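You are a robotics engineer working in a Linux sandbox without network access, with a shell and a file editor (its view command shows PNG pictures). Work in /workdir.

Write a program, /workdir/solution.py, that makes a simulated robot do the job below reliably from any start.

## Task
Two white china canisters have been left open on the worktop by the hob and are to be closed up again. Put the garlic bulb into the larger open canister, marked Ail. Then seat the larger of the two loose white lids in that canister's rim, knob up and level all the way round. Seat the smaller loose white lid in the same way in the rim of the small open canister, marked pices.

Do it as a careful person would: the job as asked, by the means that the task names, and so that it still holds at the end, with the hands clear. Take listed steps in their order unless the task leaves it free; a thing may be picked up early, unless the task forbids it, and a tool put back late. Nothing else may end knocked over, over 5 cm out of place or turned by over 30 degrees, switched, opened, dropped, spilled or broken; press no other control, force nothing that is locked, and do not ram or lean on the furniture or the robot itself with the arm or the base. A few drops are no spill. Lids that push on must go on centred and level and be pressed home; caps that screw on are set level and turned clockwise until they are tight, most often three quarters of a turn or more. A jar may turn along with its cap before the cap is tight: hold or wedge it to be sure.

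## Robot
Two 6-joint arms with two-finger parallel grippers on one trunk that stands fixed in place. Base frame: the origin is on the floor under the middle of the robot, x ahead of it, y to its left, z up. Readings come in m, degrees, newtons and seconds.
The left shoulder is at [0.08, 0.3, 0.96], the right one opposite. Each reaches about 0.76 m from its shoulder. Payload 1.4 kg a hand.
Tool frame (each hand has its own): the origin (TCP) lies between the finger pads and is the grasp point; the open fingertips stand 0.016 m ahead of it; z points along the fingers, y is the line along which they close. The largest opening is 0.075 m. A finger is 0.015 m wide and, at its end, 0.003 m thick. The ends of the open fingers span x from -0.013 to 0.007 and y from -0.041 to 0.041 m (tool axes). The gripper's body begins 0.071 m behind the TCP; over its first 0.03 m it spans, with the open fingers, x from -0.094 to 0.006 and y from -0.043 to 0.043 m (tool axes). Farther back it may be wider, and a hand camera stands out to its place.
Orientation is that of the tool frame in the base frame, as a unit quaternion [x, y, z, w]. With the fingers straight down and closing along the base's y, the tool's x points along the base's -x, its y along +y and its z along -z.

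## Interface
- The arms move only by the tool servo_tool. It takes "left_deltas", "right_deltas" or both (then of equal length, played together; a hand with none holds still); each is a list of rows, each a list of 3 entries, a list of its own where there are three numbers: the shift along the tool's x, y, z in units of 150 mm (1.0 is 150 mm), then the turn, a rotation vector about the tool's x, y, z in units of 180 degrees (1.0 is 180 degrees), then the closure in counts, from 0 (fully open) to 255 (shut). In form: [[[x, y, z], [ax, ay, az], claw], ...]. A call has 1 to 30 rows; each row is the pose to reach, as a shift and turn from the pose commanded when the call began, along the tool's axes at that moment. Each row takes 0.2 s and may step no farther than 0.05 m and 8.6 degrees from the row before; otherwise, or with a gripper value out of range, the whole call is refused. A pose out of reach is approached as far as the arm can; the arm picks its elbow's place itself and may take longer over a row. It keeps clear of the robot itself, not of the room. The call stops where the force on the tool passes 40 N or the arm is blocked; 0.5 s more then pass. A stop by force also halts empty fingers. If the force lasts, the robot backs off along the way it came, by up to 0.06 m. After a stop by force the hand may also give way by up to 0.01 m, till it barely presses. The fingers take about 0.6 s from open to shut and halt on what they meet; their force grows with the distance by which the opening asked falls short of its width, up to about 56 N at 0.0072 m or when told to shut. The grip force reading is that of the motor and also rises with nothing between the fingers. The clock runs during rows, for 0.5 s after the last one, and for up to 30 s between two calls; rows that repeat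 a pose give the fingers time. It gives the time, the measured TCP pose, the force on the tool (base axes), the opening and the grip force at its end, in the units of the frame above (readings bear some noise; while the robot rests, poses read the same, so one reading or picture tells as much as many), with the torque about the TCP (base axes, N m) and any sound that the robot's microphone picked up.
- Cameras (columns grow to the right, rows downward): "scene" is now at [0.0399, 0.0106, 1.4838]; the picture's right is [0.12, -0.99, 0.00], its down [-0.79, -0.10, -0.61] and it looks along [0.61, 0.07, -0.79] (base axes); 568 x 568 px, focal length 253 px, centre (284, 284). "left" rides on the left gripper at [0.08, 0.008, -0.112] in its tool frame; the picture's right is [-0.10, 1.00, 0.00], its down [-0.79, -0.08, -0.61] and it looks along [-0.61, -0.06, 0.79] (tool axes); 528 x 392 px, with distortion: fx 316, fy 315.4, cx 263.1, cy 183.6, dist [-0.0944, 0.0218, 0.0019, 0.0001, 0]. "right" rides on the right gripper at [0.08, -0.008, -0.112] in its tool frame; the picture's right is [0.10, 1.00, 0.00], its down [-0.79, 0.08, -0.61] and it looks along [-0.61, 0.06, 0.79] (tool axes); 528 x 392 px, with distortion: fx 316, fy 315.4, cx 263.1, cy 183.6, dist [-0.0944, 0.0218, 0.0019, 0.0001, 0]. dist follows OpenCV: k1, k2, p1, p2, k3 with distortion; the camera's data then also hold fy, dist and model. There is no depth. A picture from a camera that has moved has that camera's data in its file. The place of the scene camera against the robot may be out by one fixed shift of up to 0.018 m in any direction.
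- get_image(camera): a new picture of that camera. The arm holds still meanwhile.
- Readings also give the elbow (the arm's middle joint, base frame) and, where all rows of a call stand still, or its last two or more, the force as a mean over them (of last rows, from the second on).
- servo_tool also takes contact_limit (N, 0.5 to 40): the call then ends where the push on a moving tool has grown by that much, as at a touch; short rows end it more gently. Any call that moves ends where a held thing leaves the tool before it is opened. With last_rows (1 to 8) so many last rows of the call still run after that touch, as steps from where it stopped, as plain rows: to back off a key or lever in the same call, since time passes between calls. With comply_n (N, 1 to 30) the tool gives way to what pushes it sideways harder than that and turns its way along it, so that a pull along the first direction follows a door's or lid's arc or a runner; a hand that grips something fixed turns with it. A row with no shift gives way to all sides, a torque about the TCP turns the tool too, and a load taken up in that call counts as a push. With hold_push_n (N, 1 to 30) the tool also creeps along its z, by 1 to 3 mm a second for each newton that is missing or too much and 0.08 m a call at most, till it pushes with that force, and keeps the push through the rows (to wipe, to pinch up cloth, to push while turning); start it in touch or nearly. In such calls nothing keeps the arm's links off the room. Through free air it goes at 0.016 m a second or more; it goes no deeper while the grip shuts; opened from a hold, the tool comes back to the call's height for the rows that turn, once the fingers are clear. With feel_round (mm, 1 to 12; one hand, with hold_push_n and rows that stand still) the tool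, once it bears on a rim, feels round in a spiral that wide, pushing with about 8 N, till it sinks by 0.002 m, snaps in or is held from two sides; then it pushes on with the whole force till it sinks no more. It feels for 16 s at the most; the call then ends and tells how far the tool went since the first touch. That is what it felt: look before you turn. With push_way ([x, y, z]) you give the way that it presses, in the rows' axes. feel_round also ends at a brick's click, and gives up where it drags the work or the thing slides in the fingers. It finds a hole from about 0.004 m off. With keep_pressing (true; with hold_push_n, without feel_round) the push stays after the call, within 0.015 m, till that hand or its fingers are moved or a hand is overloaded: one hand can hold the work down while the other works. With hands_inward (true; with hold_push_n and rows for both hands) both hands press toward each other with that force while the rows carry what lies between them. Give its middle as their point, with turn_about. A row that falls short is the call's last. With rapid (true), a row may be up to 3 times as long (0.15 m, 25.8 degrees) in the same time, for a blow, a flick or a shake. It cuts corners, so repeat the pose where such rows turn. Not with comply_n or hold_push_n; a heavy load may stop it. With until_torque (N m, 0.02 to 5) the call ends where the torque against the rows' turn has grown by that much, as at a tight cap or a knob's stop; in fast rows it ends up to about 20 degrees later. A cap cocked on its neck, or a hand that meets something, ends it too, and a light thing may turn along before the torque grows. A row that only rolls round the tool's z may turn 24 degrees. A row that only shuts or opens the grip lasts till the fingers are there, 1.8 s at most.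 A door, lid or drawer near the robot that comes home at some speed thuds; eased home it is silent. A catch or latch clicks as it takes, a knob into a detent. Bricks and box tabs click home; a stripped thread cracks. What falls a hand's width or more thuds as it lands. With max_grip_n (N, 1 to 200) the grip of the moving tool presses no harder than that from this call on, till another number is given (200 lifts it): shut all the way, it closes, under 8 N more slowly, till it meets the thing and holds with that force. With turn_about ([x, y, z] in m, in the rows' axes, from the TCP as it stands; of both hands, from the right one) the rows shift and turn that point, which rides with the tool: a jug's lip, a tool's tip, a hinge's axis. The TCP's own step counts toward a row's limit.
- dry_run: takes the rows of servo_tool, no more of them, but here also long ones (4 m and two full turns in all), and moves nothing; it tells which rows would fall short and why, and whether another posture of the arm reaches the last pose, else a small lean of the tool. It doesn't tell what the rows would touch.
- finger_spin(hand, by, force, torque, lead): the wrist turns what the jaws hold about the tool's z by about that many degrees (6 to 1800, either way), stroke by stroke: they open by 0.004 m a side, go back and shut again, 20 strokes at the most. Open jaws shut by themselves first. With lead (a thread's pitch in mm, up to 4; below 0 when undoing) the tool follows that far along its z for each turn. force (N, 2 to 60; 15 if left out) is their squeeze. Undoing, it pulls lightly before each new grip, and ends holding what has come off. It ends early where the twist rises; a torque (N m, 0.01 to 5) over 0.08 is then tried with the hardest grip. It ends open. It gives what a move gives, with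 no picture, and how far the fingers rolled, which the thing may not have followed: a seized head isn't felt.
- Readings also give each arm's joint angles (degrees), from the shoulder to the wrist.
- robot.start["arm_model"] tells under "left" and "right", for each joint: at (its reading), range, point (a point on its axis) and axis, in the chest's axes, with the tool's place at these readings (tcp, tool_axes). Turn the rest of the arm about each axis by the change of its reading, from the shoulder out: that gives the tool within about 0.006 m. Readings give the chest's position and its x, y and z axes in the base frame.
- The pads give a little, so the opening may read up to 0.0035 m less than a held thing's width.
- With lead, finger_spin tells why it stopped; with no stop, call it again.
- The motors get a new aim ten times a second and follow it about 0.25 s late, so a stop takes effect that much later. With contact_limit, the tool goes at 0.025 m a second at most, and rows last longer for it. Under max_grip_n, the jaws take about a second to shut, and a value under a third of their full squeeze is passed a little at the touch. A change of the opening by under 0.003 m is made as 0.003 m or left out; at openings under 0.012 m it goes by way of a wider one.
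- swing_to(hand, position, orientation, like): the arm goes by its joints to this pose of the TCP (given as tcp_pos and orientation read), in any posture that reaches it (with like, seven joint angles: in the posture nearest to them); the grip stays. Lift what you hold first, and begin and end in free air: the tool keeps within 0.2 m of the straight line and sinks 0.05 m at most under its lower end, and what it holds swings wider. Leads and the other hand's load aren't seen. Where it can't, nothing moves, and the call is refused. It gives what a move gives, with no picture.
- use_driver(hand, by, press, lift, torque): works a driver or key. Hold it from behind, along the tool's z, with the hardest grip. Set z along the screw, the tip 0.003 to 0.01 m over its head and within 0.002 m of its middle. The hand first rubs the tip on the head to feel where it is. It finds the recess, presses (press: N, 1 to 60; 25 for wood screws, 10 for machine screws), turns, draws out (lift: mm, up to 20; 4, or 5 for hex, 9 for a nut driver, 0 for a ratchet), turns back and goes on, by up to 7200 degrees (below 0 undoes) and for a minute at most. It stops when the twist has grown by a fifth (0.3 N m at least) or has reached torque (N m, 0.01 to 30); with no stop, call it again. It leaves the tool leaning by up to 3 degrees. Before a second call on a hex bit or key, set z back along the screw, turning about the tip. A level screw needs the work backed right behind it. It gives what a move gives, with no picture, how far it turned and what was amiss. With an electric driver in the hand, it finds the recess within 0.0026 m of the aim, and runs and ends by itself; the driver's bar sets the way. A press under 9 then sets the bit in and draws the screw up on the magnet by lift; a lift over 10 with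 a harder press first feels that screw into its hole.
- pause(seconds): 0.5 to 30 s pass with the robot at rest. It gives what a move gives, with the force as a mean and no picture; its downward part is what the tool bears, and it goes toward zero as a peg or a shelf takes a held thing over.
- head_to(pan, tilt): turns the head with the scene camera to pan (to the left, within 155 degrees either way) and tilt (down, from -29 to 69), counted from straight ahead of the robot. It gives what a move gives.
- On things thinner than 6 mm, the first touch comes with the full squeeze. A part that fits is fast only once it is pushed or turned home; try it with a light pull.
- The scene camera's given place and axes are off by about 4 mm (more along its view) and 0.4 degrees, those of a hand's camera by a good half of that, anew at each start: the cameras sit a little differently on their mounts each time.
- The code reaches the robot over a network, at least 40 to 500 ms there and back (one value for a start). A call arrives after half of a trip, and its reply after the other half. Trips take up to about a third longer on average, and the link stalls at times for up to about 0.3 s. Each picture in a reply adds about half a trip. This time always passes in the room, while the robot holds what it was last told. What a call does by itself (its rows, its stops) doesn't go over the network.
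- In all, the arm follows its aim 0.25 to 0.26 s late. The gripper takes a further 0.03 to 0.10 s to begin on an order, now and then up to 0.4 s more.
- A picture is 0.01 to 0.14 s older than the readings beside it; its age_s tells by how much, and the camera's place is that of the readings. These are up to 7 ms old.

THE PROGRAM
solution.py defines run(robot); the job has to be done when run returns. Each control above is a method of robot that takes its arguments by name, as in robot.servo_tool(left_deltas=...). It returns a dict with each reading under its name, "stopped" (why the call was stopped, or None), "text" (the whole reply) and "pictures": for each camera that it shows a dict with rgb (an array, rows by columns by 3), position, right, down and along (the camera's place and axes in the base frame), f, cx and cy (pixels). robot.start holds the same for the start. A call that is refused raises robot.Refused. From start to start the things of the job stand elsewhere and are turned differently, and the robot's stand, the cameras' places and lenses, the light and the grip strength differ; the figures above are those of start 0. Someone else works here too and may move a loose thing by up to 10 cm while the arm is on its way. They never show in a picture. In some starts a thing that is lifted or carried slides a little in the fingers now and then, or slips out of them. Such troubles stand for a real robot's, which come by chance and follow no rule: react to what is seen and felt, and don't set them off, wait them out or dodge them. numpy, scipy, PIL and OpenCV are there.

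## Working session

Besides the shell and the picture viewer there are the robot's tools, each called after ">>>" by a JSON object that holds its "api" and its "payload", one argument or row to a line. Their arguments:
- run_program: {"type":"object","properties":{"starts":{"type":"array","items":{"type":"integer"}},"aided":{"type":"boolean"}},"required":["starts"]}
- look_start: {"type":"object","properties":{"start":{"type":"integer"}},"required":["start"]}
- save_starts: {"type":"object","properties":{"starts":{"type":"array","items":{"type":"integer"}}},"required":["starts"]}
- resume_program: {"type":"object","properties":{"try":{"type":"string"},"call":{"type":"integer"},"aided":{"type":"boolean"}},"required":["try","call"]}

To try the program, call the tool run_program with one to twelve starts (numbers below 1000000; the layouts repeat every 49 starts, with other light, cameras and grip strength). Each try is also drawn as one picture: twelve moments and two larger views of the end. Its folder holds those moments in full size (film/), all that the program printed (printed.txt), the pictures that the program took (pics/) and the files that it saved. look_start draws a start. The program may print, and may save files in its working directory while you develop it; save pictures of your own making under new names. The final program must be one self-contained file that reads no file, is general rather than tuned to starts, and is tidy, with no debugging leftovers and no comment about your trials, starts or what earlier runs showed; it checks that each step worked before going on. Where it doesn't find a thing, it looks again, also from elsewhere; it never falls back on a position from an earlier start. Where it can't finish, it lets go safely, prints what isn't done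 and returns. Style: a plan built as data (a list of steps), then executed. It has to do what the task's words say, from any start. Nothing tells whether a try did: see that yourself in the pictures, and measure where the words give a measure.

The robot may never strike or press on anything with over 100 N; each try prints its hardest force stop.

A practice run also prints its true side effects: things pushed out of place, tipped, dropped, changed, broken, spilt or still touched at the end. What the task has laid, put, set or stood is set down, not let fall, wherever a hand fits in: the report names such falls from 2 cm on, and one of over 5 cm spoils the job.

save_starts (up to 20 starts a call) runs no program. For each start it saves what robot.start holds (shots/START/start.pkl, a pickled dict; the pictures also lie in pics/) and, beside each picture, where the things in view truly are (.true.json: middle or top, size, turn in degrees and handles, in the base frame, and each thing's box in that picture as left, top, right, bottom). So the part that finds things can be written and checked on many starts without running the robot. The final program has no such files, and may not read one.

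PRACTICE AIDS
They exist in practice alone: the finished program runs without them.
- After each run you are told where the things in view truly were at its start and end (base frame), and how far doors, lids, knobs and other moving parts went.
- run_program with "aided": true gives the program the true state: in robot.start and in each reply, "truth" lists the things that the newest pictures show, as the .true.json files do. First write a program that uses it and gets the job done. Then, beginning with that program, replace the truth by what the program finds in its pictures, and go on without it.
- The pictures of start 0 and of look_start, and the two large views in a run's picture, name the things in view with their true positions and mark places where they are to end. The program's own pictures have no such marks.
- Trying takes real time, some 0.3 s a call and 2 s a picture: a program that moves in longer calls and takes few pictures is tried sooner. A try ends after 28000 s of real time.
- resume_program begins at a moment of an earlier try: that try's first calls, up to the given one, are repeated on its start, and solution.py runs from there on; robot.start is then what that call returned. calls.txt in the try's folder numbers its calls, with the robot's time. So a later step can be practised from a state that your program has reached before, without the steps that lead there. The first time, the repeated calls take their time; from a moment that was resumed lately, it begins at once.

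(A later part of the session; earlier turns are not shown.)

View /workdir/runs/047_start1026/film.png

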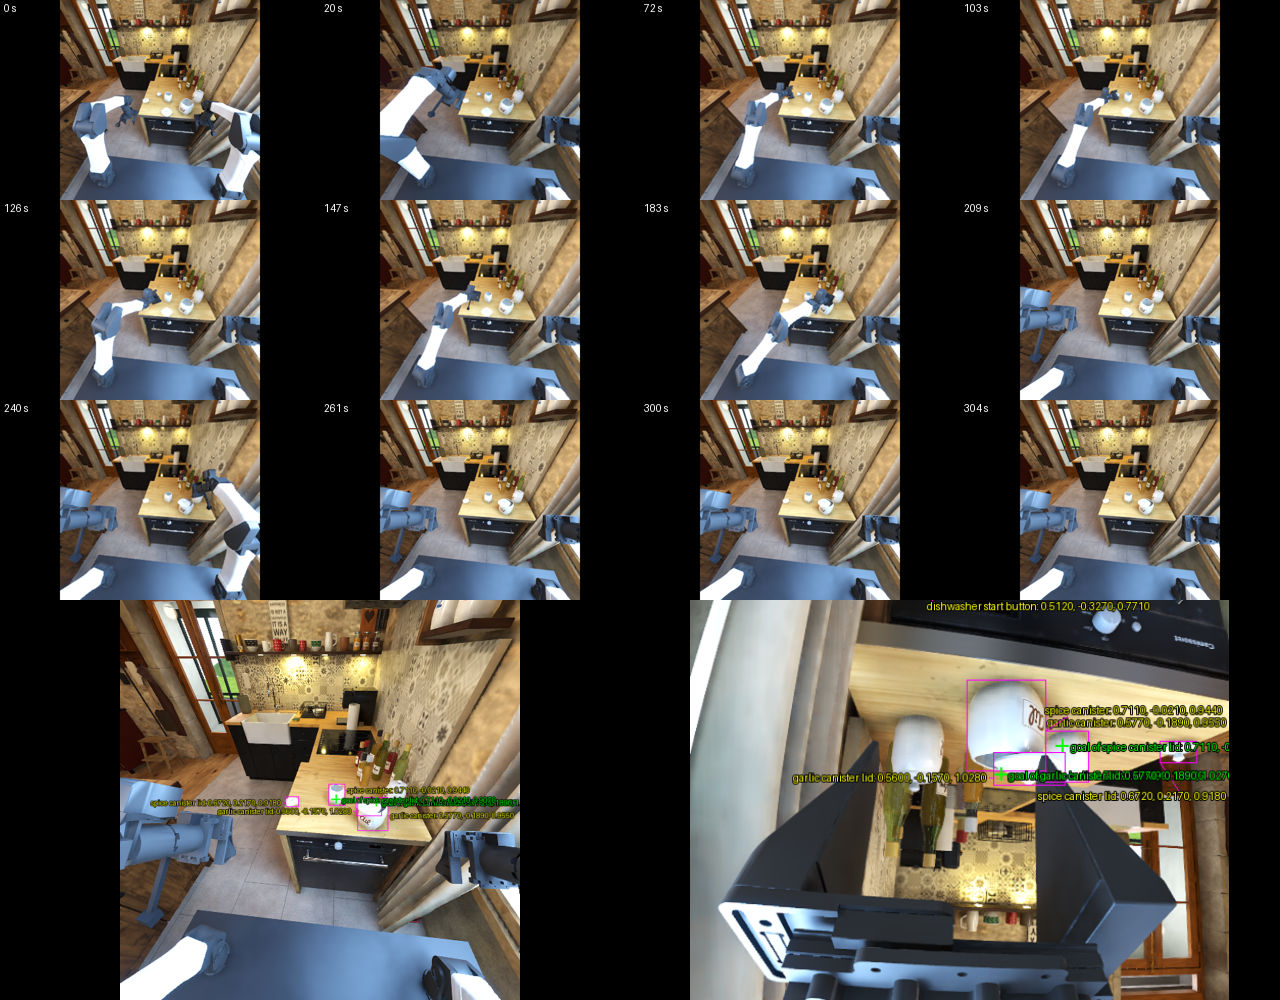

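```bash
cd /workdir && wc dev/p*.py; cat dev/final.sh dev/mk.sh; sed -n 1,520p solution.py
```

```text
   58   222  1561 dev/p1_head.py
   96   473  4016 dev/p2_things.py
  265  1861 13948 dev/p3_vision.py
  114   777  6238 dev/p4_scene.py
   65   372  2680 dev/p5_arm.py
  199  1302 10296 dev/p6_hand.py
  150  1177  7721 dev/p7_room.py
  613  3672 31500 dev/p8_job.py
 1560  9856 77960 total
#!/bin/bash
cd /workdir/dev; cat p1_head.py p2_things.py p3_vision.py p4_scene.py p5_arm.py p6_hand.py p7_room.py p8_job.py > ../solution.py; python3 -m py_compile ../solution.py; awk 'length>120{print FNR": "length}' ../solution.py
#!/bin/bash
cd /workdir/dev; cat p1_head.py p2_things.py p3_vision.py p4_scene.py p5_arm.py p6_hand.py p7_room.py p8_job.py dbg.py hooks.py "$@" > ../solution.py; python3 -m py_compile ../solution.py
"""Put the garlic into its canister and seat the lids on the two open canisters.

The things are found by fitting their outlines to the head's pictures. The arms' readings are too rough for a lid, so
near its work a hand is guided by its own camera, which is fitted to the same outlines. PLAN, at the end, lists the
steps; each is checked, and begun again from a fresh look if it didn't work.
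"""
import itertools
import math
from collections import namedtuple

import cv2
import numpy as np
from scipy.linalg import block_diag
from scipy.spatial.transform import Rotation

WORKTOP = 0.9
UP = np.array([0.0, 0.0, 1.0])


class Trouble(Exception):
    """A step can't go on as it was planned."""


class DeadEnd(Trouble):
    """A trouble that another attempt will hardly get round."""


def rot(axis, degrees):
    c, s = math.cos(math.radians(degrees)), math.sin(math.radians(degrees))
    return np.array({"x": [[1, 0, 0], [0, c, -s], [0, s, c]],
                     "y": [[c, 0, s], [0, 1, 0], [-s, 0, c]],
                     "z": [[c, -s, 0], [s, c, 0], [0, 0, 1]]}[axis], float)


def turn(vector):
    return Rotation.from_rotvec(vector).as_matrix()


def turn_of(R):
    return Rotation.from_matrix(R).as_rotvec()


def angle_between(A, B):
    return math.degrees(math.acos(min(1.0, max(-1.0, (np.sum(A * B) - 1) / 2))))


def yaw_of(R):
    return math.degrees(math.atan2(R[1, 0] - R[0, 1], R[0, 0] + R[1, 1]))


def wrap(degrees, period):
    return (degrees + period / 2) % period - period / 2


def norm(v):
    return float(np.linalg.norm(v))


# ---------------------------------------------------------------- the things and their shapes

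def lathe(profile, corners, power=3.0):
    """Corner points of a convex body with a rounded-square section; profile is (radius, height) pairs."""
    t = np.arange(corners) * 2 * np.pi / corners
    ring = np.c_[np.cos(t), np.sin(t)]
    ring /= (np.sum(np.abs(ring) ** power, axis=1) ** (1 / power))[:, None]
    return np.concatenate([np.c_[ring * r, np.full(corners, z)] for r, z in profile])


PLUG_DEPTH = 0.006
KNOB_HEIGHT = 0.031


def lid_parts(radius, foot=0.0, power=3.0):
    dome = [(radius, 0.0058), (radius, 0.0098), (0.6 * radius, 0.0163), (0.0072, 0.0198)]
    knob = [(0.0072, 0.0198), (0.011, 0.0318), (0.0046, 0.0366)]
    return [lathe(profile, 20, power) + foot * UP for profile in (dome, knob)]


def barrel(radius, height, power=3.0):
    profile = np.array([(0.852, 0.0), (0.991, 0.18), (1.001, 0.45), (1.002, 0.73), (0.9285, 0.865), (0.844, 1.005)])
    return lathe(profile * (radius, height), 28, power)


class Thing:
    """Convex parts that stand at p (the middle of the foot), turned by R."""

    def __init__(self, name, kind, radius, height, parts, mouth=None, plug=None, square=True, handled=True):
        self.name, self.kind, self.radius, self.height = name, kind, radius, height
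        self.parts, self.mouth, self.plug = parts, mouth, plug
        self.square, self.handled = square, handled
        self.p, self.R, self.yaw_doubt = None, np.eye(3), 5.0
        self.match = self.shown = 0.0

    def stand(self, x, y, yaw=0.0):
        self.p, self.R = np.array([x, y, WORKTOP]), rot("z", yaw)

    def at(self, height):
        return self.p + height * self.R[:, 2]

    def bodies(self, eye):
        """The corners of the parts that make the outline from there; a lid's plug shows from below."""
        below = self.plug is not None and (eye - self.p) @ self.R[:, 2] < PLUG_DEPTH + 0.005
        return [self.p + part @ self.R.T for part in self.parts + [self.plug] * int(below)]

    def blocks(self):
        """Upright blocks (radius, top) that hold the thing."""
        return {"lid": [(self.radius, 0.012), (0.6 * self.radius, 0.019), (0.011, self.height)],
                "bulb": [(self.radius, 0.036), (0.008, self.height)]}.get(self.kind, [(self.radius, self.height)])

    def close_with(self, lid):
        self.parts = self.parts + [(lid.p - self.p + part @ lid.R.T) @ self.R for part in lid.parts]
        self.kind, self.mouth, self.height = "closed", None, self.height + lid.height - PLUG_DEPTH

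    @property
    def raised(self):
        return self.p[2] > WORKTOP + 0.03

    @property
    def yaw(self):
        return yaw_of(self.R)

    @property
    def lean(self):
        return math.degrees(math.acos(min(1.0, self.R[2, 2])))


def poses_of(movers):
    return [(mover.p, mover.R) for mover in movers]


def restore(movers, poses):
    for mover, pose in zip(movers, poses):
        mover.p, mover.R = pose


def make_things():
    def canister(name, radius, height):
        mouth = lathe([(0.82 * radius - 0.0025, 1.005 * height)], 28)
        return Thing(name, "canister", radius, height, [barrel(radius, height)], mouth)

    def lid(name, radius):
        plug = lathe([(0.68 * radius, 0.0), (0.68 * radius, PLUG_DEPTH)], 20)
        return Thing(name, "lid", radius, 0.037, lid_parts(radius), plug=plug)

    bulb = [(0.0165, 0.0007), (0.0228, 0.0037), (0.027, 0.0097), (0.0282, 0.016), (0.0257, 0.0239), (0.0192, 0.0311),
            (0.008, 0.0377)]
    things = [canister("large canister", 0.055, 0.11), canister("small canister", 0.0377, 0.088),
              lid("large lid", 0.0485), lid("small lid", 0.0336),
              Thing("garlic", "bulb", 0.028, 0.051, [lathe(bulb, 20, 2.0)], square=False),
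              Thing("salt canister", "closed", 0.05, 0.141,
                    [barrel(0.05, 0.11, 2.0)] + lid_parts(0.044, 0.11 - PLUG_DEPTH, 2.0), square=False, handled=False)]
    return {thing.name: thing for thing in things}


# ---------------------------------------------------------------- pictures and outlines

def sample(image, uv):
    uv = np.asarray(uv, np.float32)
    flat = uv.reshape(-1, 2)
    padded = np.zeros((len(flat) // 256 + 1, 256, 2), np.float32)
    padded.reshape(-1, 2)[:len(flat)] = flat
    out = cv2.remap(image, padded, None, cv2.INTER_LINEAR, borderMode=cv2.BORDER_REPLICATE)
    return out.reshape((-1,) + image.shape[2:])[:len(flat)].reshape(uv.shape[:-1] + image.shape[2:])


class View:
    """A picture with its camera's place p and axes R."""

    def __init__(self, picture):
        self.rgb = np.asarray(picture["rgb"], np.float32)
        self.p = np.array(picture["position"], float)
        u, _, vt = np.linalg.svd(np.array([picture["right"], picture["down"], picture["along"]], float).T)
        self.R = u @ vt
        self.f = np.array([picture["f"], picture.get("fy", picture["f"])], float)
        self.c = np.array([picture["cx"], picture["cy"]], float)
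        self.k = np.array(picture.get("dist", np.zeros(5)), float)
        red, green, blue = np.moveaxis(self.rgb, 2, 0)
        white = 0.4 * blue + 130 * np.minimum(blue / 70, 1) * np.minimum((blue + 4) / (np.maximum(red, green) + 12), 1)
        self.fine = cv2.GaussianBlur(np.dstack([self.rgb, white]), (0, 0), 0.7)
        self.soft = cv2.GaussianBlur(white, (0, 0), 1.5)
        self.pale = cv2.GaussianBlur((blue + 10) / (self.rgb.max(2) + 20), (0, 0), 0.7)
        red, green, blue = np.moveaxis(cv2.GaussianBlur(self.rgb, (0, 0), 0.8), 2, 0)
        self.wood = ((red > 90) & (blue < 0.8 * red) & (green > 0.55 * red) & (green < 1.03 * red)).astype(np.float32)
        self.open = np.zeros_like(red)
        self.open[3:-3, 3:-3] = 1

    def cover(self, polygons, margin):
        """Leave these parts of the picture out of all fits."""
        mask = np.zeros(self.open.shape, np.uint8)
        for polygon in polygons:
            cv2.fillPoly(mask, [np.round(polygon).astype(np.int32)], 1)
        disc = cv2.getStructuringElement(cv2.MORPH_ELLIPSE, (2 * margin + 1,) * 2)
        self.open = self.open * (1 - cv2.dilate(mask, disc))

    def flat(self, points):
        q = (points - self.p) @ self.R
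        return q[..., :2] / np.maximum(q[..., 2:], 0.01)

    def project(self, points):
        n, k = self.flat(points), self.k
        x, y = n[..., 0], n[..., 1]
        r2 = np.minimum(x * x + y * y, 2.5)
        gain = 1 + r2 * (k[0] + r2 * (k[1] + r2 * k[4]))
        return np.stack([x * gain + 2 * k[2] * x * y + k[3] * (r2 + 2 * x * x),
                         y * gain + k[2] * (r2 + 2 * y * y) + 2 * k[3] * x * y], -1) * self.f + self.c

    def faces(self, thing):
        return any((point - self.p) @ self.R[:, 2] > 0.05 and np.abs(self.flat(point)).max() < 1.3
                   for point in (thing.at(thing.height / 2), thing.at(thing.height)))

    def lines_up(self, thing, canister):
        """Whether a thing is seen right past the top of a canister."""
        sight = (thing.at(thing.height / 2) - self.p) / norm(thing.at(thing.height / 2) - self.p)
        return norm(np.cross(sight, canister.at(canister.height + 0.01) - self.p)) < canister.radius

    def slopes(self, points, normals):
        """Pixels along the normals for each metre that the points move."""
        moved = self.project(points[:, None] + 1e-4 * np.eye(3)) - self.project(points)[:, None]
        return np.sum(moved * normals[:, None], 2) / 1e-4


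def contour(view, corners, spacing):
    """Points along a convex body's outline, their outward normals, and the outline in pixels."""
    order = cv2.convexHull((view.flat(corners) * 1000).astype(np.float32), returnPoints=False)[:, 0]
    loop = corners[order]
    polygon = view.project(loop)
    edges = np.roll(polygon, -1, 0) - polygon
    lengths = np.linalg.norm(edges, axis=1) + 1e-9
    ends = np.r_[0, np.cumsum(lengths)]
    steps = np.arange(spacing / 2, ends[-1], spacing)
    k = np.searchsorted(ends, steps) - 1
    share = ((steps - ends[k]) / lengths[k])[:, None]
    points = loop[k] * (1 - share) + np.roll(loop, -1, 0)[k] * share
    return points, np.c_[edges[k, 1], -edges[k, 0]] / lengths[k, None], polygon


def within(polygon, uv, margin):
    edges = np.roll(polygon, -1, 0) - polygon
    outward = np.c_[edges[:, 1], -edges[:, 0]] / (np.linalg.norm(edges, axis=1)[:, None] + 1e-9)
    return np.max(uv @ outward.T - np.sum(polygon * outward, 1), 1) < margin


def outlines(view, things, others, spacing, masked=True, faint=False):
    """For each thing its outline points in sight, their normals (from white to less white) and their share.

    With faint, the points where a thing stands before another white one count too.
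    """
    present = [t for t in list(things) + list(others) if view.faces(t)]
    shapes = {t: [contour(view, body, spacing) for body in t.bodies(view.p)] for t in present}
    found = {}
    for thing in (t for t in things if t in shapes):
        pieces, whole = [], 0
        curves = list(shapes[thing])
        if thing.mouth is not None and (view.p - thing.at(thing.height)) @ thing.R[:, 2] > 0.2 * norm(view.p - thing.p):
            curves.append(contour(view, thing.p + thing.mouth @ thing.R.T, spacing))
        for index, (points, normals, _) in enumerate(curves):
            is_mouth = index == len(shapes[thing])
            uv = view.project(points)
            keep = np.ones(len(uv), bool)
            for k, (_, _, polygon) in enumerate(shapes[thing]):
                if k != index and not is_mouth:
                    keep &= ~within(polygon, uv, 0.5)
            whole += keep.sum()
            if masked:
                keep &= sample(view.open, uv) > 0.9
            for other in present:
                behind = norm((other.p - view.p)[:2]) > norm((thing.p - view.p)[:2]) + 0.03
                if other is not thing and not (behind and (is_mouth or faint)):
                    for _, _, polygon in shapes[other]:
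                        keep &= ~within(polygon, uv, 1.0)
            pieces.append((points[keep], -normals[keep] if is_mouth else normals[keep]))
        points, normals = (np.concatenate(x) for x in zip(*pieces))
        if len(points):
            found[thing] = points, normals, len(points) / whole
    return found


def off_white(step):
    """How much a step in colour looks like the edge of something white."""
    return np.maximum(step[..., 3], 0.2 * np.linalg.norm(step[..., :3], axis=-1))


def seek_edges(image, uv, normals, reach, measure=off_white, faint=4.0, strong=22.0):
    """How far along each normal the image's steepest step lies, and how plain that edge is (0 to 1)."""
    t = np.arange(-reach - 1.5, reach + 1.51, 0.5)
    profile = sample(image, uv[:, None] + t[None, :, None] * normals[:, None])
    fall, t = measure(profile[:, :-4] - profile[:, 4:]), t[2:-2]
    peaks = np.zeros_like(fall)
    peaks[:, 1:-1] = (fall[:, 1:-1] >= fall[:, :-2]) & (fall[:, 1:-1] >= fall[:, 2:])
    merit = peaks * np.sqrt(np.maximum(fall, 0)) * np.exp(-0.5 * (t / reach) ** 2)
    k, i = merit.argmax(1).clip(1, len(t) - 2), np.arange(len(uv))
    a, b, c = fall[i, k - 1], fall[i, k], fall[i, k + 1]
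    offset = t[k] + 0.5 * np.clip(0.5 * (a - c) / np.minimum(a - 2 * b + c, -1e-6), -1, 1)
    return offset, np.clip((b - faint) / (strong - faint), 0, 1) * peaks[i, k]


def leeway(shift, lift, lean, spin):
    """How a pose may be off, as columns of shift and turn: metres sideways and upward, degrees of lean and spin."""
    return np.diag(np.r_[shift, shift, lift, np.radians([lean, lean, spin])] + 1e-6)


def standing_leeway(thing):
    """How the pose of a thing that isn't held may be off."""
    if thing.raised:
        return leeway(0.005, 0.003, 4, 5)
    return leeway(0.007 if thing.kind == "bulb" else 0.003, 0, 0, thing.yaw_doubt * thing.square)


def rate_outlines(view, things, others, spacing):
    """Note on each thing how much of its outline is in sight, and how much of that lies on an edge."""
    seen, good, count = outlines(view, things, others, spacing), 0.0, 20
    for thing in things:
        thing.match = thing.shown = 0.0
        if thing in seen:
            points, normals, thing.shown = seen[thing]
            offset, plain = seek_edges(view.fine, view.project(points), normals, 3.0)
            near = 2.5 if thing.kind == "bulb" and spacing > 2 else 1.0
            thing.match = float(np.mean(np.minimum(2 * plain, 1) * np.exp(-0.5 * (offset / near) ** 2)))
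            good, count = good + thing.match * len(points), count + len(points)
    return good / count


def fit_outlines(view, free, others=(), camera=None, reaches=(9, 7, 5, 4, 3, 2.5, 2.5), spacing=4):
    """Move the free things ({thing: leeway}) and the camera onto the picture's edges.

    camera, if it may move, is (leeway, the point that it turns about, its expected place and axes).
    Gives the merit of the fit and the doubt that is left about each thing's yaw.
    """
    things = list(free)
    give, pivot, p, R = camera or (leeway(0, 0, 0, 0), view.p, view.p, view.R)
    known = prior = block_diag(*[np.linalg.inv(modes @ modes.T) for modes in [give, *free.values()]])
    total = np.zeros(len(prior))
    total[:6] = np.r_[view.p + view.R @ R.T @ (pivot - p) - pivot, turn_of(view.R @ R.T)]
    pivot = pivot + total[:3]
    for reach in reaches:
        blocks = []
        for thing, (points, normals, _) in outlines(view, things, others, spacing, faint=spacing > 2).items():
            offset, plain = seek_edges(view.fine, view.project(points), normals, reach)
            slope, at = view.slopes(points, normals), 6 + 6 * things.index(thing)
            rows = np.zeros((len(points), len(prior)))
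            rows[:, :6] = -np.c_[slope, np.cross(points - pivot, slope)]
            rows[:, at:at + 6] = np.c_[slope, np.cross(points - thing.p, slope)]
            blocks.append((rows, offset, plain * (0.15 if thing.kind == "bulb" else 1.0)))
        if not blocks:
            break
        rows, offset, plain = (np.concatenate(x) for x in zip(*blocks))
        step = np.zeros(len(prior))
        for _ in range(4):
            weight = plain / (1 + ((offset - rows @ step) / (0.3 * reach)) ** 2) / max(1.0, 0.35 * reach) ** 2 / 3
            known = rows.T @ (rows * weight[:, None]) + prior
            step = np.linalg.solve(known, rows.T @ (weight * offset) - prior @ total)
        total += step
        spin = turn(step[3:6])
        view.p, view.R, pivot = pivot + spin @ (view.p - pivot) + step[:3], spin @ view.R, pivot + step[:3]
        for thing, own in zip(things, step[6:].reshape(-1, 6)):
            thing.p, thing.R = thing.p + own[:3], turn(own[3:]) @ thing.R
    merit = rate_outlines(view, things, others, spacing) - 0.004 * total @ prior @ total
    return merit, dict(zip(things, np.degrees(np.sqrt(np.diag(np.linalg.inv(known))[11::6]))))


def fit_best(view, starts, free, others=(), camera=None):
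    """Fit from each start (poses of the camera and the free things) and keep the best fit."""
    movers, fits = [view, *free], []
    for start in starts:
        restore(movers, start)
        fits.append((fit_outlines(view, free, others, camera), poses_of(movers)))
    result, poses = max(fits, key=lambda fit: fit[0][0])
    restore(movers, poses)
    rate_outlines(view, list(free), others, 4)
    return result


def pixel_shifts(across, down):
    return np.stack(np.meshgrid(*[3 * np.arange(-(n // 3), n // 3 + 1) for n in (across, down)]), -1).reshape(-1, 2)


def rate_shifts(view, things, others, shifts):
    """For each shift of the things' outlines in the picture, how well they fall on its edges."""
    seen = list(outlines(view, things, others, 9, masked=False).values())
    if not seen:
        return np.zeros(len(shifts))
    uv, normals = view.project(np.concatenate([s[0] for s in seen])), np.concatenate([s[1] for s in seen])
    near = np.all(np.abs(uv - view.c) < view.c + 20 + np.abs(shifts).max(0), 1)
    uv, normals = (uv[near] + shifts[:, None]).astype(np.float32), normals[near].astype(np.float32)
    fall = np.clip((sample(view.soft, uv - 2 * normals) - sample(view.soft, uv + 2 * normals)) / 30, 0, 1)
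    sight = sample(view.open, uv)
    return np.sum(fall * sight, 1) / (np.sum(sight, 1) + 15)


def camera_starts(view, things, doubt):
    """Starts for a fit: the camera as it is expected, and where a search lays the outlines best on the edges."""
    span = int(12 + 27 * doubt)
    shifts, p, R, hopes = pixel_shifts(span, span), view.p, view.R, []
    axes = rot("z", math.degrees(math.atan2(R[1, 2], R[0, 2])))
    steps = (-1, -0.5, 0, 0.5, 1) if doubt > 0.6 else (-1, 0, 1)
    for step in itertools.product(steps, (-1, 0, 1) if doubt > 0.6 else (0,), steps):
        view.p = p + 0.012 * doubt * axes @ step
        merit = rate_shifts(view, things, (), shifts)
        merit *= np.exp(-0.05 * (np.sum(shifts ** 2, 1) / span ** 2 + np.dot(step, step) / 2))
        across, down = shifts[merit.argmax()] / view.f
        hopes.append((merit.max(), (view.p, R @ turn([down, -across, 0]))))
    view.p, picked = p, []
    for _, pose in sorted(hopes, key=lambda hope: -hope[0]):
        if all(norm(pose[0] - other[0]) > 0.01 * doubt for other in picked):
            picked.append(pose)
    return [[pose] + poses_of(things) for pose in [(p, R)] + picked[:5 if doubt > 0.3 else 2]]


def thing_starts(view, thing, others, poses, shifts):
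    """Starts for a fit: the thing as it is expected, and the best of these poses, shifted in the picture."""
    expected, hopes = (thing.p, thing.R), []
    for thing.p, thing.R in poses:
        merit = rate_shifts(view, [thing], others, shifts)
        depth = (thing.p - view.p) @ view.R[:, 2]
        hopes.append((merit.max(), (thing.p + view.R[:, :2] @ (shifts[merit.argmax()] / view.f) * depth, thing.R)))
    hopes.sort(key=lambda hope: -hope[0])
    return [[(view.p, view.R), pose] for pose in [expected] + [pose for _, pose in hopes[:5]]]


# ---------------------------------------------------------------- finding things from the head

def likely_places(view, thing, count):
    """The places on the worktop where the picture looks most like this thing's white outline."""
    x, y = np.meshgrid(np.arange(0.22, 1.02, 0.008), np.arange(-0.52, 0.56, 0.008))
    feet = np.c_[x.ravel(), y.ravel(), np.full(x.size, WORKTOP)]
    middles = view.project(feet + 0.35 * thing.height * UP)
    bright = view.pale * np.minimum(view.rgb[..., 2] / 90, 1)
    hopeful = np.flatnonzero((sample(cv2.blur(bright, (7, 7)), middles) > 0.55) & (sample(view.open, middles) > 0.9))
    t = np.arange(24) * np.pi / 12
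    ways = np.c_[np.cos(t), np.sin(t)]
    soft = view.fine[..., 2] - 0.3 * view.fine[..., 0]
    score = np.zeros(x.size, np.float32)
    for yaw in (0, 30, 60):
        for cells in np.array_split(hopeful, len(hopeful) // 1000 + 1):
            def edge(corners):
                uv = view.project(feet[cells, None] + corners @ rot("z", yaw).T)
                rim = np.take_along_axis(uv, np.argmax(uv @ ways.T, 1)[..., None], 1)
                return np.concatenate([rim, (rim + np.roll(rim, 1, 1)) / 2], 1), np.r_[ways, ways + np.roll(ways, 1, 0)]
            rim, out = edge(np.concatenate(thing.parts[:2]) if thing.kind == "closed" else thing.parts[0])
            out = out / np.linalg.norm(out, axis=1)[:, None]
            value = np.clip((sample(soft, rim - 2 * out) - sample(soft, rim + 2 * out)) / 40, 0, 1).mean(1)
            inner = (rim + rim.mean(1, keepdims=True)) / 2
            value *= np.clip((sample(bright, inner).mean(1) - 0.5) / 0.25, 0, 1)
            if thing.mouth is not None:
                rim, _ = edge(thing.mouth)
                value *= 0.6 + np.clip((sample(view.rgb[..., 0], rim + out) - sample(view.rgb[..., 0], rim - 2.5 * out))
                                       / 30, 0, 1).mean(1)
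            score[cells] = np.maximum(score[cells], value)
    grid = score.reshape(x.shape)
    peaks = np.flatnonzero((grid >= cv2.dilate(grid, np.ones((5, 5)))) & (grid > 0.15))
    return feet[peaks[np.argsort(-score[peaks])][:count], :2]


def appraise(view, thing):
    """How well a fitted thing explains its patch: edges, a white inside, and worktop round its foot."""
    points, normals, _ = contour(view, thing.p + thing.parts[0] @ thing.R.T, 2)
    rim = view.project(points)
    inside = np.concatenate([rim.mean(0) + share * (rim - rim.mean(0)) for share in (0.3, 0.55, 0.8)])
    white = np.mean((sample(view.pale, inside) > 0.68) & (sample(view.rgb[..., 2], inside) > 70))
    low = points[:, 2] < thing.p[2] + 0.025
    footing = np.mean(sample(view.wood, rim[low] + 3.5 * normals[low]))
    return thing.match * white * min(1.0, 0.3 + 1.4 * footing)


def fit_from_head(view, thing, others, place):
    """Fit a thing near a place, from several turns; gives the pose that matches best."""
    best = None
    for yaw in (0, 30, 60) if thing.square else (0,):
        thing.stand(*place, yaw)
        fit_outlines(view, {thing: leeway(0.02, 0, 0, 40 * thing.square)}, others,
                     reaches=(3, 2.5, 2, 2), spacing=1.5)
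        if best is None or thing.match > best[0]:
            best = thing.match, thing.shown, thing.p, thing.R
    thing.match, thing.shown, thing.p, thing.R = best


def still_there(view, thing, others):
    """Whether the picture shows a thing about where it is thought to be."""
    pose = thing.p, thing.R
    fit_outlines(view, {thing: leeway(0.005, 0, 0, 0)}, others, reaches=(3, 2.5, 2), spacing=1.5)
    there = thing.match > 0.62 and thing.shown > 0.25 and norm(thing.p - pose[0]) < 0.009
    thing.p, thing.R = pose
    return there


def find_standing(view, wanted, known, least=0.5):
    """Find the wanted things on the worktop, each apart from those that are known; gives those found."""
    found = []
    rank = {"canister": 0, "closed": 1, "lid": 2, "bulb": 3}
    for thing in sorted(wanted, key=lambda t: (rank[t.kind], -t.radius)):
        others, before, best = known + found, (thing.p, thing.R), (least, None, None)
        for place in likely_places(view, thing, 8):
            if thing.handled and min(norm(place - arm_foot(side)[:2]) for side in SIDE) > 0.87:
                continue
            if any(norm(place - other.p[:2]) < 0.6 * (thing.radius + other.radius) for other in others):
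                continue
            fit_from_head(view, thing, others, place)
            merit = appraise(view, thing) * min(1.0, thing.shown / 0.55)
            if merit > best[0]:
                best = merit, thing.p, thing.R
        thing.p, thing.R = before if best[1] is None else best[1:]
        if best[1] is not None:
            thing.yaw_doubt = 5.0
            found.append(thing)
    return found


def hull_of(points):
    return cv2.convexHull(np.array([point[:2] for point in points], np.float32))


def depth_in(hull, points):
    """How far each point lies inside a hull; below zero outside it."""
    return np.array([cv2.pointPolygonTest(hull, point[:2].tolist(), True) for point in points])


def find_worktop(view, things):
    """The hull of the worktop round the things: as far as the colour beside them, or glare, goes on unbroken."""
    x, y = np.meshgrid(np.arange(0.2, 0.9, 0.005), np.arange(-0.45, 0.5, 0.005))
    cells = np.c_[x.ravel(), y.ravel(), np.full(x.size, WORKTOP)]
```

```bash
cd /workdir && sed -n 520,950p solution.py
```

```text
    cells = np.c_[x.ravel(), y.ravel(), np.full(x.size, WORKTOP)]
    uv, gap = view.project(cells), np.min([np.linalg.norm(cells - t.p, axis=1) - t.radius for t in things], 0)
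    wood, (red, green, blue, _) = sample(view.wood, uv) > 0.9, sample(view.fine, uv).T
    beside = wood & (gap < 0.025)
    if not beside.any():
        return hull_of([t.p for t in things])
    redness, brightness, yellowness = (value / np.median(value[beside]) for value in (red, green, green - blue))
    alike = (wood & (brightness > 0.75) & (yellowness > 0.45)) | ((brightness > 0.95) & (redness > 0.92))
    mask = cv2.morphologyEx((alike & (gap < 0.2)).reshape(x.shape).astype(np.uint8), cv2.MORPH_OPEN, np.ones((5, 5)))
    patches = cv2.connectedComponents(mask, connectivity=4)[1].ravel()
    main = np.bincount(patches, (patches > 0) & beside).argmax()
    return hull_of([t.p for t in things] + list(cells[(patches == main) & (patches > 0)]))


# ---------------------------------------------------------------- the arm's reach

SIDE = {"left": 1.0, "right": -1.0}
UPPER_ARM, FOREARM, FOREARM_BEND = 0.264, math.hypot(0.06, 0.245), math.atan2(0.06, 0.245)
WRIST_LINK = 0.074
WRIST = np.array([-0.044, 0.0, -0.1663])


def arm_foot(side):
    return np.array([0.06, 0.3 * SIDE[side], 0.96])


def bearing(side, point):
    way = np.asarray(point)[:2] - arm_foot(side)[:2]
    return math.degrees(math.atan2(way[1], way[0]))


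def aim(heading, tilt, roll=0.0):
    """Tool axes with the fingers tilted from straight down toward the heading."""
    return rot("z", heading) @ rot("y", 180.0 - tilt) @ rot("z", roll)


def home_pose(side):
    p = np.array([0.24, 0.29 * SIDE[side], 1.13])
    return p, aim(bearing(side, p), 39)


def lookout_pose(side):
    p = np.array([0.38, 0.2 * SIDE[side], 1.12])
    return p, aim(bearing(side, p), 24)


def solve_arm(side, p, R):
    """For a tool pose: the joint angles, the places of elbow and wrist joint, and the reach to spare."""
    wrist = p + R @ WRIST
    swing = math.radians(bearing(side, wrist))
    out = np.array([math.cos(swing), math.sin(swing), 0.0])
    across = np.array([-out[1], out[0], 0.0])
    sideways = float(R[:, 2] @ across)
    link = R[:, 2] - sideways * across
    link /= norm(link) + 1e-12
    shoulder, joint = arm_foot(side) + 0.02 * out, wrist - WRIST_LINK * link
    r, z = (joint - shoulder) @ out, joint[2] - shoulder[2]
    bend = math.acos(max(-1.0, min(1.0, (r * r + z * z - UPPER_ARM ** 2 - FOREARM ** 2) / (2 * UPPER_ARM * FOREARM))))
    lift = math.atan2(r, z) - math.atan2(FOREARM * math.sin(bend), UPPER_ARM + FOREARM * math.cos(bend))
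    pitch = math.atan2(link @ out, link[2]) % (2 * math.pi)
    under = math.cos(pitch) * out - math.sin(pitch) * UP
    roll = math.atan2(-R[:, 1] @ under, R[:, 0] @ under)
    q = np.degrees([swing, lift, bend + FOREARM_BEND, pitch - lift - bend - FOREARM_BEND,
                    math.asin(max(-1.0, min(1.0, sideways))), roll])
    elbow = shoulder + UPPER_ARM * (math.sin(lift) * out + math.cos(lift) * UP)
    return q, (elbow, joint), UPPER_ARM + FOREARM - math.hypot(r, z)


def arm_pose(side, q):
    """The tool pose at joint angles as solve_arm gives them."""
    out = rot("z", q[0])[:, 0]
    lift, fore, pitch = np.radians(np.cumsum(q[1:4]))
    wrist = arm_foot(side) + 0.02 * out
    for length, angle in ((UPPER_ARM, lift), (FOREARM, fore - FOREARM_BEND), (WRIST_LINK, pitch)):
        wrist = wrist + length * (math.sin(angle) * out + math.cos(angle) * UP)
    R = rot("z", q[0]) @ rot("y", math.degrees(pitch)) @ rot("x", -q[4]) @ rot("z", q[5])
    return wrist - R @ WRIST, R


# ---------------------------------------------------------------- a hand

FULL_OPENING = 0.075
FINGER_EDGE = np.array([(-0.044, 0.0, -0.0391), (-0.0303, 0.0, -0.0191), (-0.0159, 0.0, 0.0029),
                        (-0.0039, 0.0, 0.0156), (0.0021, 0.0022, 0.0226), (0.0051, 0.0036, 0.0181),
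                        (0.0051, 0.0067, -0.0021), (0.0051, 0.0134, -0.0221), (0.0051, 0.0222, -0.0421),
                        (0.0051, 0.026, -0.058), (-0.03, 0.0, -0.07)])
# Degrees by which friction leaves each joint behind its order, turning backward and forward.
LAG = np.array([[-0.12, -1.1, -0.5, -0.55, -0.2, -0.3], [0.12, 0.6, 0.6, 0.5, 0.2, 0.3]])


def straight(first, last, step, degrees):
    """Poses along the straight way from one pose to another, in steps no longer than these."""
    (p, R), shift, way = first, last[0] - first[0], turn_of(first[1].T @ last[1])
    count = max(1, math.ceil(max(norm(shift) / step, math.degrees(norm(way)) / degrees)))
    return [(p + shift * k / count, R @ turn(way * k / count)) for k in range(1, count + 1)]


def closure_for(opening):
    return max(0, round(255 * (1 - opening / FULL_OPENING)))


class Hand:
    """One arm. Poses are where the pictures show the tool to be, among the things as the head places them."""

    def __init__(self, robot, side):
        self.robot, self.side = robot, side
        self.shift, self.twist, self.head_error, self.sighted = np.zeros(3), np.eye(3), np.zeros(3), None
        self.closure, self.load, self.load_pose, self.grip = 0, None, None, None
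        self.lag, self.order_known, self.taken_from, self.other = LAG.copy(), True, None, None
        self.note(robot.start)
        self.order = p, R = self.read
        camera = View(robot.start["pictures"][side])
        self.mount = R.T @ (camera.p - p), R.T @ camera.R
        self.mount_error, self.mount_weight = np.zeros(3), np.eye(3) / 0.004 ** 2

    def note(self, reply):
        self.read = (np.array(reply[self.side + "_tcp_pos"], float),
                     Rotation.from_quat(reply[self.side + "_orientation"]).as_matrix())
        self.opening = reply[self.side + "_opening"]

    def true(self, p, R):
        return p + R @ WRIST + self.shift - R @ self.twist @ WRIST, R @ self.twist

    def as_read(self, p, R):
        return p + R @ WRIST - self.shift - R @ self.twist.T @ WRIST, R @ self.twist.T

    @property
    def pose(self):
        return self.true(*self.read)

    @property
    def parked(self):
        return norm(self.pose[0] - home_pose(self.side)[0]) < 0.05

    def spare(self, p, R):
        """The reach that is left at a pose as the arm reads it; far from the last picture, also as it truly is."""
        read = self.as_read(p, R)
        near = self.sighted is not None and norm(read[0] - self.sighted[0]) < 0.07
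        return min(solve_arm(self.side, *pose)[2] for pose in [read] + [(p - self.head_error, R)] * (not near))

    def is_at(self, p, flat, high):
        off = self.pose[0] - p
        return norm(off[:2]) < flat and abs(off[2]) < high

    @property
    def doubt(self):
        """How far the pose may be off, as a share of what a long move brings."""
        if self.sighted is None:
            return 1.6
        (p, R), (seen_p, seen_R) = self.read, self.sighted
        return min(1.0, 0.15 + norm(p - seen_p) / 0.4 + angle_between(R, seen_R) / 90)

    def send(self, poses, **options):
        """Order poses (as the arm reads them), one a row; gives the reason for a stop, or None."""
        orders = [order for pair in zip([self.order] + poses, poses) for order in straight(*pair, 0.048, 8.4)]
        for first in range(0, len(orders), 30):
            (p, R), part = self.order, orders[first:first + 30]
            rows = [[(R.T @ (q - p) / 0.15).tolist(), (turn_of(R.T @ S) / math.pi).tolist(), self.closure]
                    for q, S in part]
            reply = self.robot.servo_tool(**{self.side + "_deltas": rows}, **options)
            self.note(reply)
            self.order = part[-1]
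            stopped = reply["stopped"] or ("out of reach" if "out of reach" in reply["text"] else None)
            if stopped:
                for hand in (self, self.other) if reply["stopped"] else (self,):
                    hand.halt(reply)
                return stopped
        return None

    def halt(self, reply):
        """A stop of either hand makes the pose that each has then its order; the next move tells it more exactly."""
        self.note(reply)
        self.order, self.order_known = self.read, False

    def paced(self, path):
        """Joint angles along a path, slowed where the elbow is nearly straight: there the tool trails the readings."""
        angles = np.array([solve_arm(self.side, *pose)[0] for pose in [self.read] + path])
        pace = np.interp(np.minimum(angles[1:, 2], angles[:-1, 2]), (35, 45, 65, 85), (0.6, 1.2, 5, 12))
        counts = (np.abs(np.diff(angles[:, 2])) / pace).astype(int) + 1
        return [q for a, b, count in zip(angles, angles[1:], counts) for q in np.linspace(a, b, count + 1)[1:]]

    def follow(self, path, learning=0.0):
        """Move through poses (as the arm reads them), with each joint ordered ahead by its lag."""
        last, way, orders = solve_arm(self.side, *self.read)[0], np.zeros(6), []
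        for q in self.paced(path):
            way, last = np.clip(way + (q - last) / (0.3 * LAG[1]), -1, 1), q
            ahead = q + self.lag.mean(0) + way * (self.lag[1] - self.lag[0]) / 2
            ahead[2] = max(ahead[2], 21.0)
            orders.append(arm_pose(self.side, ahead))
        stopped = self.send(orders + orders[-1:])
        missing = last - solve_arm(self.side, *self.read)[0]
        if not stopped and not self.order_known and len(path) > 3:
            self.order, self.order_known = arm_pose(self.side, ahead - missing), True
        elif not stopped:
            self.lag = np.clip(self.lag + learning * missing * [way < -0.9, way > 0.9], LAG - 0.6, LAG + 0.6)
        return stopped

    def nudge(self, p, R, learning=0.4):
        """Move straight to a pose, slowing down toward its end."""
        goal = self.as_read(p, R)
        path = straight(self.read, goal, 0.015, 5)
        return self.follow(path[:-1] + straight(([self.read] + path)[-2], goal, 0.004, 1.5), learning)

    def set_opening(self, opening, rows=3, **options):
        self.closure = closure_for(opening)
        return self.send([self.order] * rows, **options)

    def fingers(self):
        return [(FINGER_EDGE + (0, self.opening / 2, 0)) * (1, way, 1) for way in (-1, 1)]

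    def find_mount(self, view):
        """Learn where the camera sits on the hand from the outline of the fingers."""
        light = cv2.GaussianBlur(np.log(view.rgb.mean(2) + 25), (0, 0), 0.8)
        steps = np.arange(0.1, 8, 0.2)
        k, share = steps.astype(int), (steps % 1)[:, None]
        error, view.R = self.mount_error, self.mount[1]
        for reach in (14, 10, 6, 4, 3):
            view.p = self.mount[0] + error
            points, normals = [], []
            for way, edge in zip((-1, 1), self.fingers()):
                run = view.project(edge[k + 1]) - view.project(edge[k])
                points.append(edge[k] * (1 - share) + edge[k + 1] * share)
                normals.append(way * np.c_[run[:, 1], -run[:, 0]] / np.linalg.norm(run, axis=1)[:, None])
            points, normals = np.concatenate(points), np.concatenate(normals)
            offset, plain = seek_edges(light, view.project(points), normals, reach, np.negative, 0.05, 0.3)
            rows, weight = -view.slopes(points, normals), plain / (1 + (offset / (0.4 * reach)) ** 2) / 4
            known = rows.T @ (rows * weight[:, None])
            error = error + np.linalg.solve(known + self.mount_weight, rows.T @ (weight * offset)
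                                            - self.mount_weight @ (error - self.mount_error))
        if np.mean((plain > 0.3) & (np.abs(offset) < 1.2)) > 0.6:
            self.mount_error, self.mount_weight = error, self.mount_weight + known

    def picture(self):
        """A picture from this hand, its camera placed truly, with the gripper masked out."""
        view = View(self.robot.get_image(camera=self.side)["pictures"][self.side])
        R = view.R @ self.mount[1].T
        self.read = view.p - R @ self.mount[0], R
        if self.load is None and self.opening > 0.07:
            self.find_mount(view)
        view.p, view.R = self.mount[0] + self.mount_error, self.mount[1]
        view.cover([view.project(edge) for edge in self.fingers()], 5)
        view.open[int(view.project(np.array([0.008, 0.0, -0.056]))[1]) - 5:] = 0
        p, R = self.pose
        view.p, view.R = p + R @ view.p, R @ view.R
        return view

    def learn(self, view):
        """Take over a camera pose that was fitted to a picture."""
        R = view.R @ self.mount[1].T
        p = view.p - R @ (self.mount[0] + self.mount_error)
        self.twist = self.read[1].T @ R
        self.shift = p + R @ WRIST - self.read[0] - self.read[1] @ WRIST
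        self.sighted = self.read

    def carry_along(self):
        if self.load is not None:
            p, R = self.pose
            self.load.p, self.load.R = p + R @ self.load_pose[0], R @ self.load_pose[1]

    def take(self, thing):
        """Note how a thing lies in the fingers, which hold it midway between them."""
        p, R = self.pose
        aside = (thing.at(self.grip.height) - p) @ R[:, 1]
        self.load, self.load_pose = thing, (R.T @ (thing.p - p) - (0, aside, 0), R.T @ thing.R)

    def load_leeway(self):
        """How the load may have slid and swung in the fingers."""
        (_, R), thing = self.pose, self.load
        slides = [np.r_[size * axis, 0, 0, 0] for size, axis in zip((0.003, 0.0005, 0.003), R.T)]
        axes, arm = (R[:, 1], thing.R[:, 2], np.cross(R[:, 1], thing.R[:, 2])), thing.p - thing.at(self.grip.height)
        swings = [math.radians(size) * np.r_[np.cross(axis, arm), axis] for size, axis in zip((7, 5, 2), axes)]
        return np.array(slides + swings).T

    def bringing(self, place, R, spot=(0.0, 0.0, 0.0)):
        """Where the TCP has to be, at axes R, for a spot of the held thing to lie at a place."""
        return place - R @ (self.load_pose[0] + self.load_pose[1] @ spot)


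# ---------------------------------------------------------------- room for a hand, and ways through it

# How far to each side a hand may stray, unless its work lies there; the wall and its curtain are on the right.
LANES = {"left": 0.44, "right": 0.385}
TILTS = (20, 28, 35, 41, 46, 50, 53, 56, 59, 62, 65, 68, 70, 72, 74, 76, 80, 84, 88)
CRUISE = [(0.46, 1.08, 50), (0.38, 1.10, 42), (0.30, 1.11, 35), (0.50, 1.12, 65), (0.40, 1.15, 60)]


def hand_balls(hand, opening):
    """Balls (x, y, z, radius in the tool's axes) that hold the fingers, the gripper and its camera."""
    half = opening / 2
    paired = [(0.0, half + 0.002, 0.014, 0.005), (-0.003, half + 0.003, 0.002, 0.008),
              (-0.008, half + 0.005, -0.014, 0.013), (-0.016, half + 0.006, -0.034, 0.021),
              (-0.005, half + 0.015, -0.048, 0.011), (-0.02, 0.03, -0.08, 0.028), (-0.07, 0.03, -0.08, 0.028)]
    balls = [(x, way * y, z, r) for x, y, z, r in paired for way in (-1, 1)]
    balls += [(-0.044, 0.0, z, 0.042) for z in (-0.125, -0.17, -0.22)]
    balls += [(0.08, 0.008 * SIDE[hand.side], -0.116, 0.016), (0.05, 0.0, -0.128, 0.014), (0.02, 0.0, -0.128, 0.014)]
    return np.array(balls)


def laden_balls(hand):
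    """The balls of a hand as it is now, with those of its load."""
    balls = hand_balls(hand, max(hand.opening, FULL_OPENING * (1 - hand.closure / 255)))
    if hand.load is None:
        return balls
    thing, (p, R) = hand.load, hand.load_pose
    if thing.kind == "bulb":
        return np.vstack([balls, np.r_[p + 0.022 * R[:, 2], thing.radius]])
    return np.vstack([balls, np.c_[p + lathe([(thing.radius - 0.006, PLUG_DEPTH)], 12) @ R.T, np.full(12, 0.007)]])


def room(poses, balls, things):
    """For each pose, the gap between the balls and the worktop, and between them and the things."""
    centres = np.array([p for p, _ in poses])[:, None] + balls[:, :3] @ np.array([R.T for _, R in poses])
    gaps = np.ones(centres.shape[:2])
    for thing in things:
        flat = np.abs((centres[..., :2] - thing.p[:2]) @ rot("z", thing.yaw)[:2, :2])
        power = 3 if thing.square else 2
        span = np.linalg.norm(flat, axis=2) + 1e-9
        stretch = span / (np.sum(flat ** power, 2) ** (1 / power) + 1e-9)
        for radius, top in thing.blocks():
            gaps = np.minimum(gaps, np.hypot(np.maximum(span - radius * stretch, 0),
                                             np.maximum(centres[..., 2] - thing.p[2] - top, 0)))
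    for side, way in SIDE.items():
        lane = np.maximum(LANES[side], way * np.array([p[1] for p, _ in poses]) + 0.1)[:, None]
        gaps = np.minimum(gaps, np.where(centres[..., 0] > 0.25, lane - way * centres[..., 1], 1))
    return np.min(centres[..., 2] - WORKTOP - balls[:, 3], 1), np.min(gaps - balls[:, 3], 1)


def strain(hand, p, R):
    """How hard a pose is for the arm; infinite where it is out of reach."""
    q, spare = solve_arm(hand.side, *hand.as_read(p, R))[0], hand.spare(p, R)
    if spare < 0.005 or abs(q[3]) > 86 or abs(q[4]) > 80 or abs(q[5]) > 110 or q[2] > 150:
        return math.inf
    return (max(0.0, 0.025 - spare) / 0.009) ** 2 + max(0.0, q[3] - 76) * 0.2 + (q[4] / 35) ** 2


def within_reach(hand, p, R):
    """The place, drawn back toward the arm as far as it has to be."""
    inward = -rot("z", bearing(hand.side, p))[:, 0]
    places = [p + back * inward for back in np.arange(0, 0.15, 0.001)]
    return next((q for q in places if hand.spare(q, R) > 0.0045), p)


def joint_path(side, *poses, step=0.04):
    """Poses, one a row, that turn the joints evenly from each of these to the next."""
    path = []
    for first, last in zip(poses, poses[1:]):
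        a, b = solve_arm(side, *first)[0], solve_arm(side, *last)[0]
        coarse = [arm_pose(side, a + (b - a) * share) for share in np.linspace(0, 1, 5)]
        longest = max(max(norm(u[0] - v[0]) / step, angle_between(u[1], v[1]) / 7) for u, v in zip(coarse, coarse[1:]))
        count = math.ceil(4 * longest * math.pi / 2) + 1
        path += [arm_pose(side, a + (b - a) * (1 - math.cos(math.pi * k / count)) / 2) for k in range(1, count + 1)]
    return path


def cruising_poses(side, first, last, share):
    """High poses at a share of the swing between two places: drawn in by various amounts, or above the way."""
    foot = arm_foot(side)[:2]
    swing, out = np.dot((1 - share, share), [(bearing(side, p), norm(p[:2] - foot)) for p in (first, last)])
    above = np.clip(out, 0.42, 0.6), 1.08, np.interp(out, (0.42, 0.6), (46, 64))
    return [(np.r_[foot + r * rot("z", swing)[:2, 0], z], aim(swing, tilt)) for r, z, tilt in CRUISE + [above]]


def find_route(hand, goal, things, overhang, margin=0.035):
    """Orders that bring the hand to a pose, past the things with the margin or else with the widest gap."""
    balls, start, end = laden_balls(hand), hand.read, hand.as_read(*goal)

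    def gaps(orders):
        return np.minimum(*room([hand.true(*order) for order in orders], balls, things))

    cruising = [cruising_poses(hand.side, start[0], end[0], share) for share in (0, 0.5, 1)]
    detours = [[]] + [[via] for vias in zip(*cruising) for via in vias] + [[a, b] for a, _, b in zip(*cruising)]
    wanted, best = np.minimum(margin, gaps([start, end])), None
    for vias in detours:
        path = joint_path(hand.side, start, *vias, end)
        places = np.array([p for p, _ in path])
        needed = np.minimum(margin, np.minimum(*(gap - 0.002 + 0.15 * np.linalg.norm(places - p, axis=1)
                                                 for gap, (p, _) in zip(wanted, (start, end)))))
        lack = max(0.0, np.max(needed - gaps(path)))
        cost = lack * 3000 + 3 * overhang(hand, path).sum() + len(path)
        if best is None or cost < best[0]:
            best = cost, path
        if cost == len(path) and not vias:
            break
    return best[1]


def short_of(p, R):
    """Where the last, straight approach to a pose begins."""
    return p - 0.03 * R[:, 2] + 0.015 * UP


def ways(hand, point, things, grip):
    """The headings and tilts that bring a grip to a point, and their costs."""
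    base = bearing(hand.side, point)
    found = []
    for off, tilt in itertools.product(range(-60, 61, 6), TILTS):
        R = aim(base + off, tilt, grip.roll)
        cost = strain(hand, point - R @ grip.spot, R)
        if cost < math.inf:
            found.append((base + off, tilt, cost + abs(tilt - 42) / 25 + max(0, tilt - 66) / 4, R))
    if not found:
        return np.zeros((0, 3))
    balls = hand_balls(hand, grip.opening)
    poses = [(point - R @ grip.spot, R) for *_, R in found]
    floor, gap = room(poses, balls, things)
    gap = np.minimum(gap, room([(short_of(p, R), R) for p, R in poses], balls, things)[1])
    rows = np.array([row[:3] for row in found])
    rows[:, 2] += np.maximum(0, 0.025 - gap) * 250 + np.maximum(0, 0.008 - floor) * 300
    return rows[(gap > 0.004) & (floor > 0.001)]


def misfit(lean, twist):
    """The cost of setting a lid down with its far edge raised by lean and turned out of line by twist."""
    return (np.where(lean < 0, (lean / 2) ** 2, lean / 6 + (lean / 14) ** 2) + np.where(lean > 36, math.inf, 0)
            + (wrap(twist, 90) / 5) ** 2)


def best_pair(thing, takes, puts, spin, level=False):
    """The cheapest way to take a thing such that it can be put down turned by spin; gives cost and way."""
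    if not len(takes) or not len(puts):
        return math.inf, None
    cost = takes[:, None, 2] + puts[:, 2]
    if thing.kind == "lid":
        lean = puts[:, 1] - takes[:, None, 1]
        cost = cost + misfit(-np.abs(lean) if level else lean, puts[:, 0] - takes[:, None, 0] - spin)
    return cost.min(), takes[cost.min(1).argmin(), :2]


# ---------------------------------------------------------------- the robot at its work

# A grip holds the point at that height of a thing's axis at that spot of the tool's frame.
```

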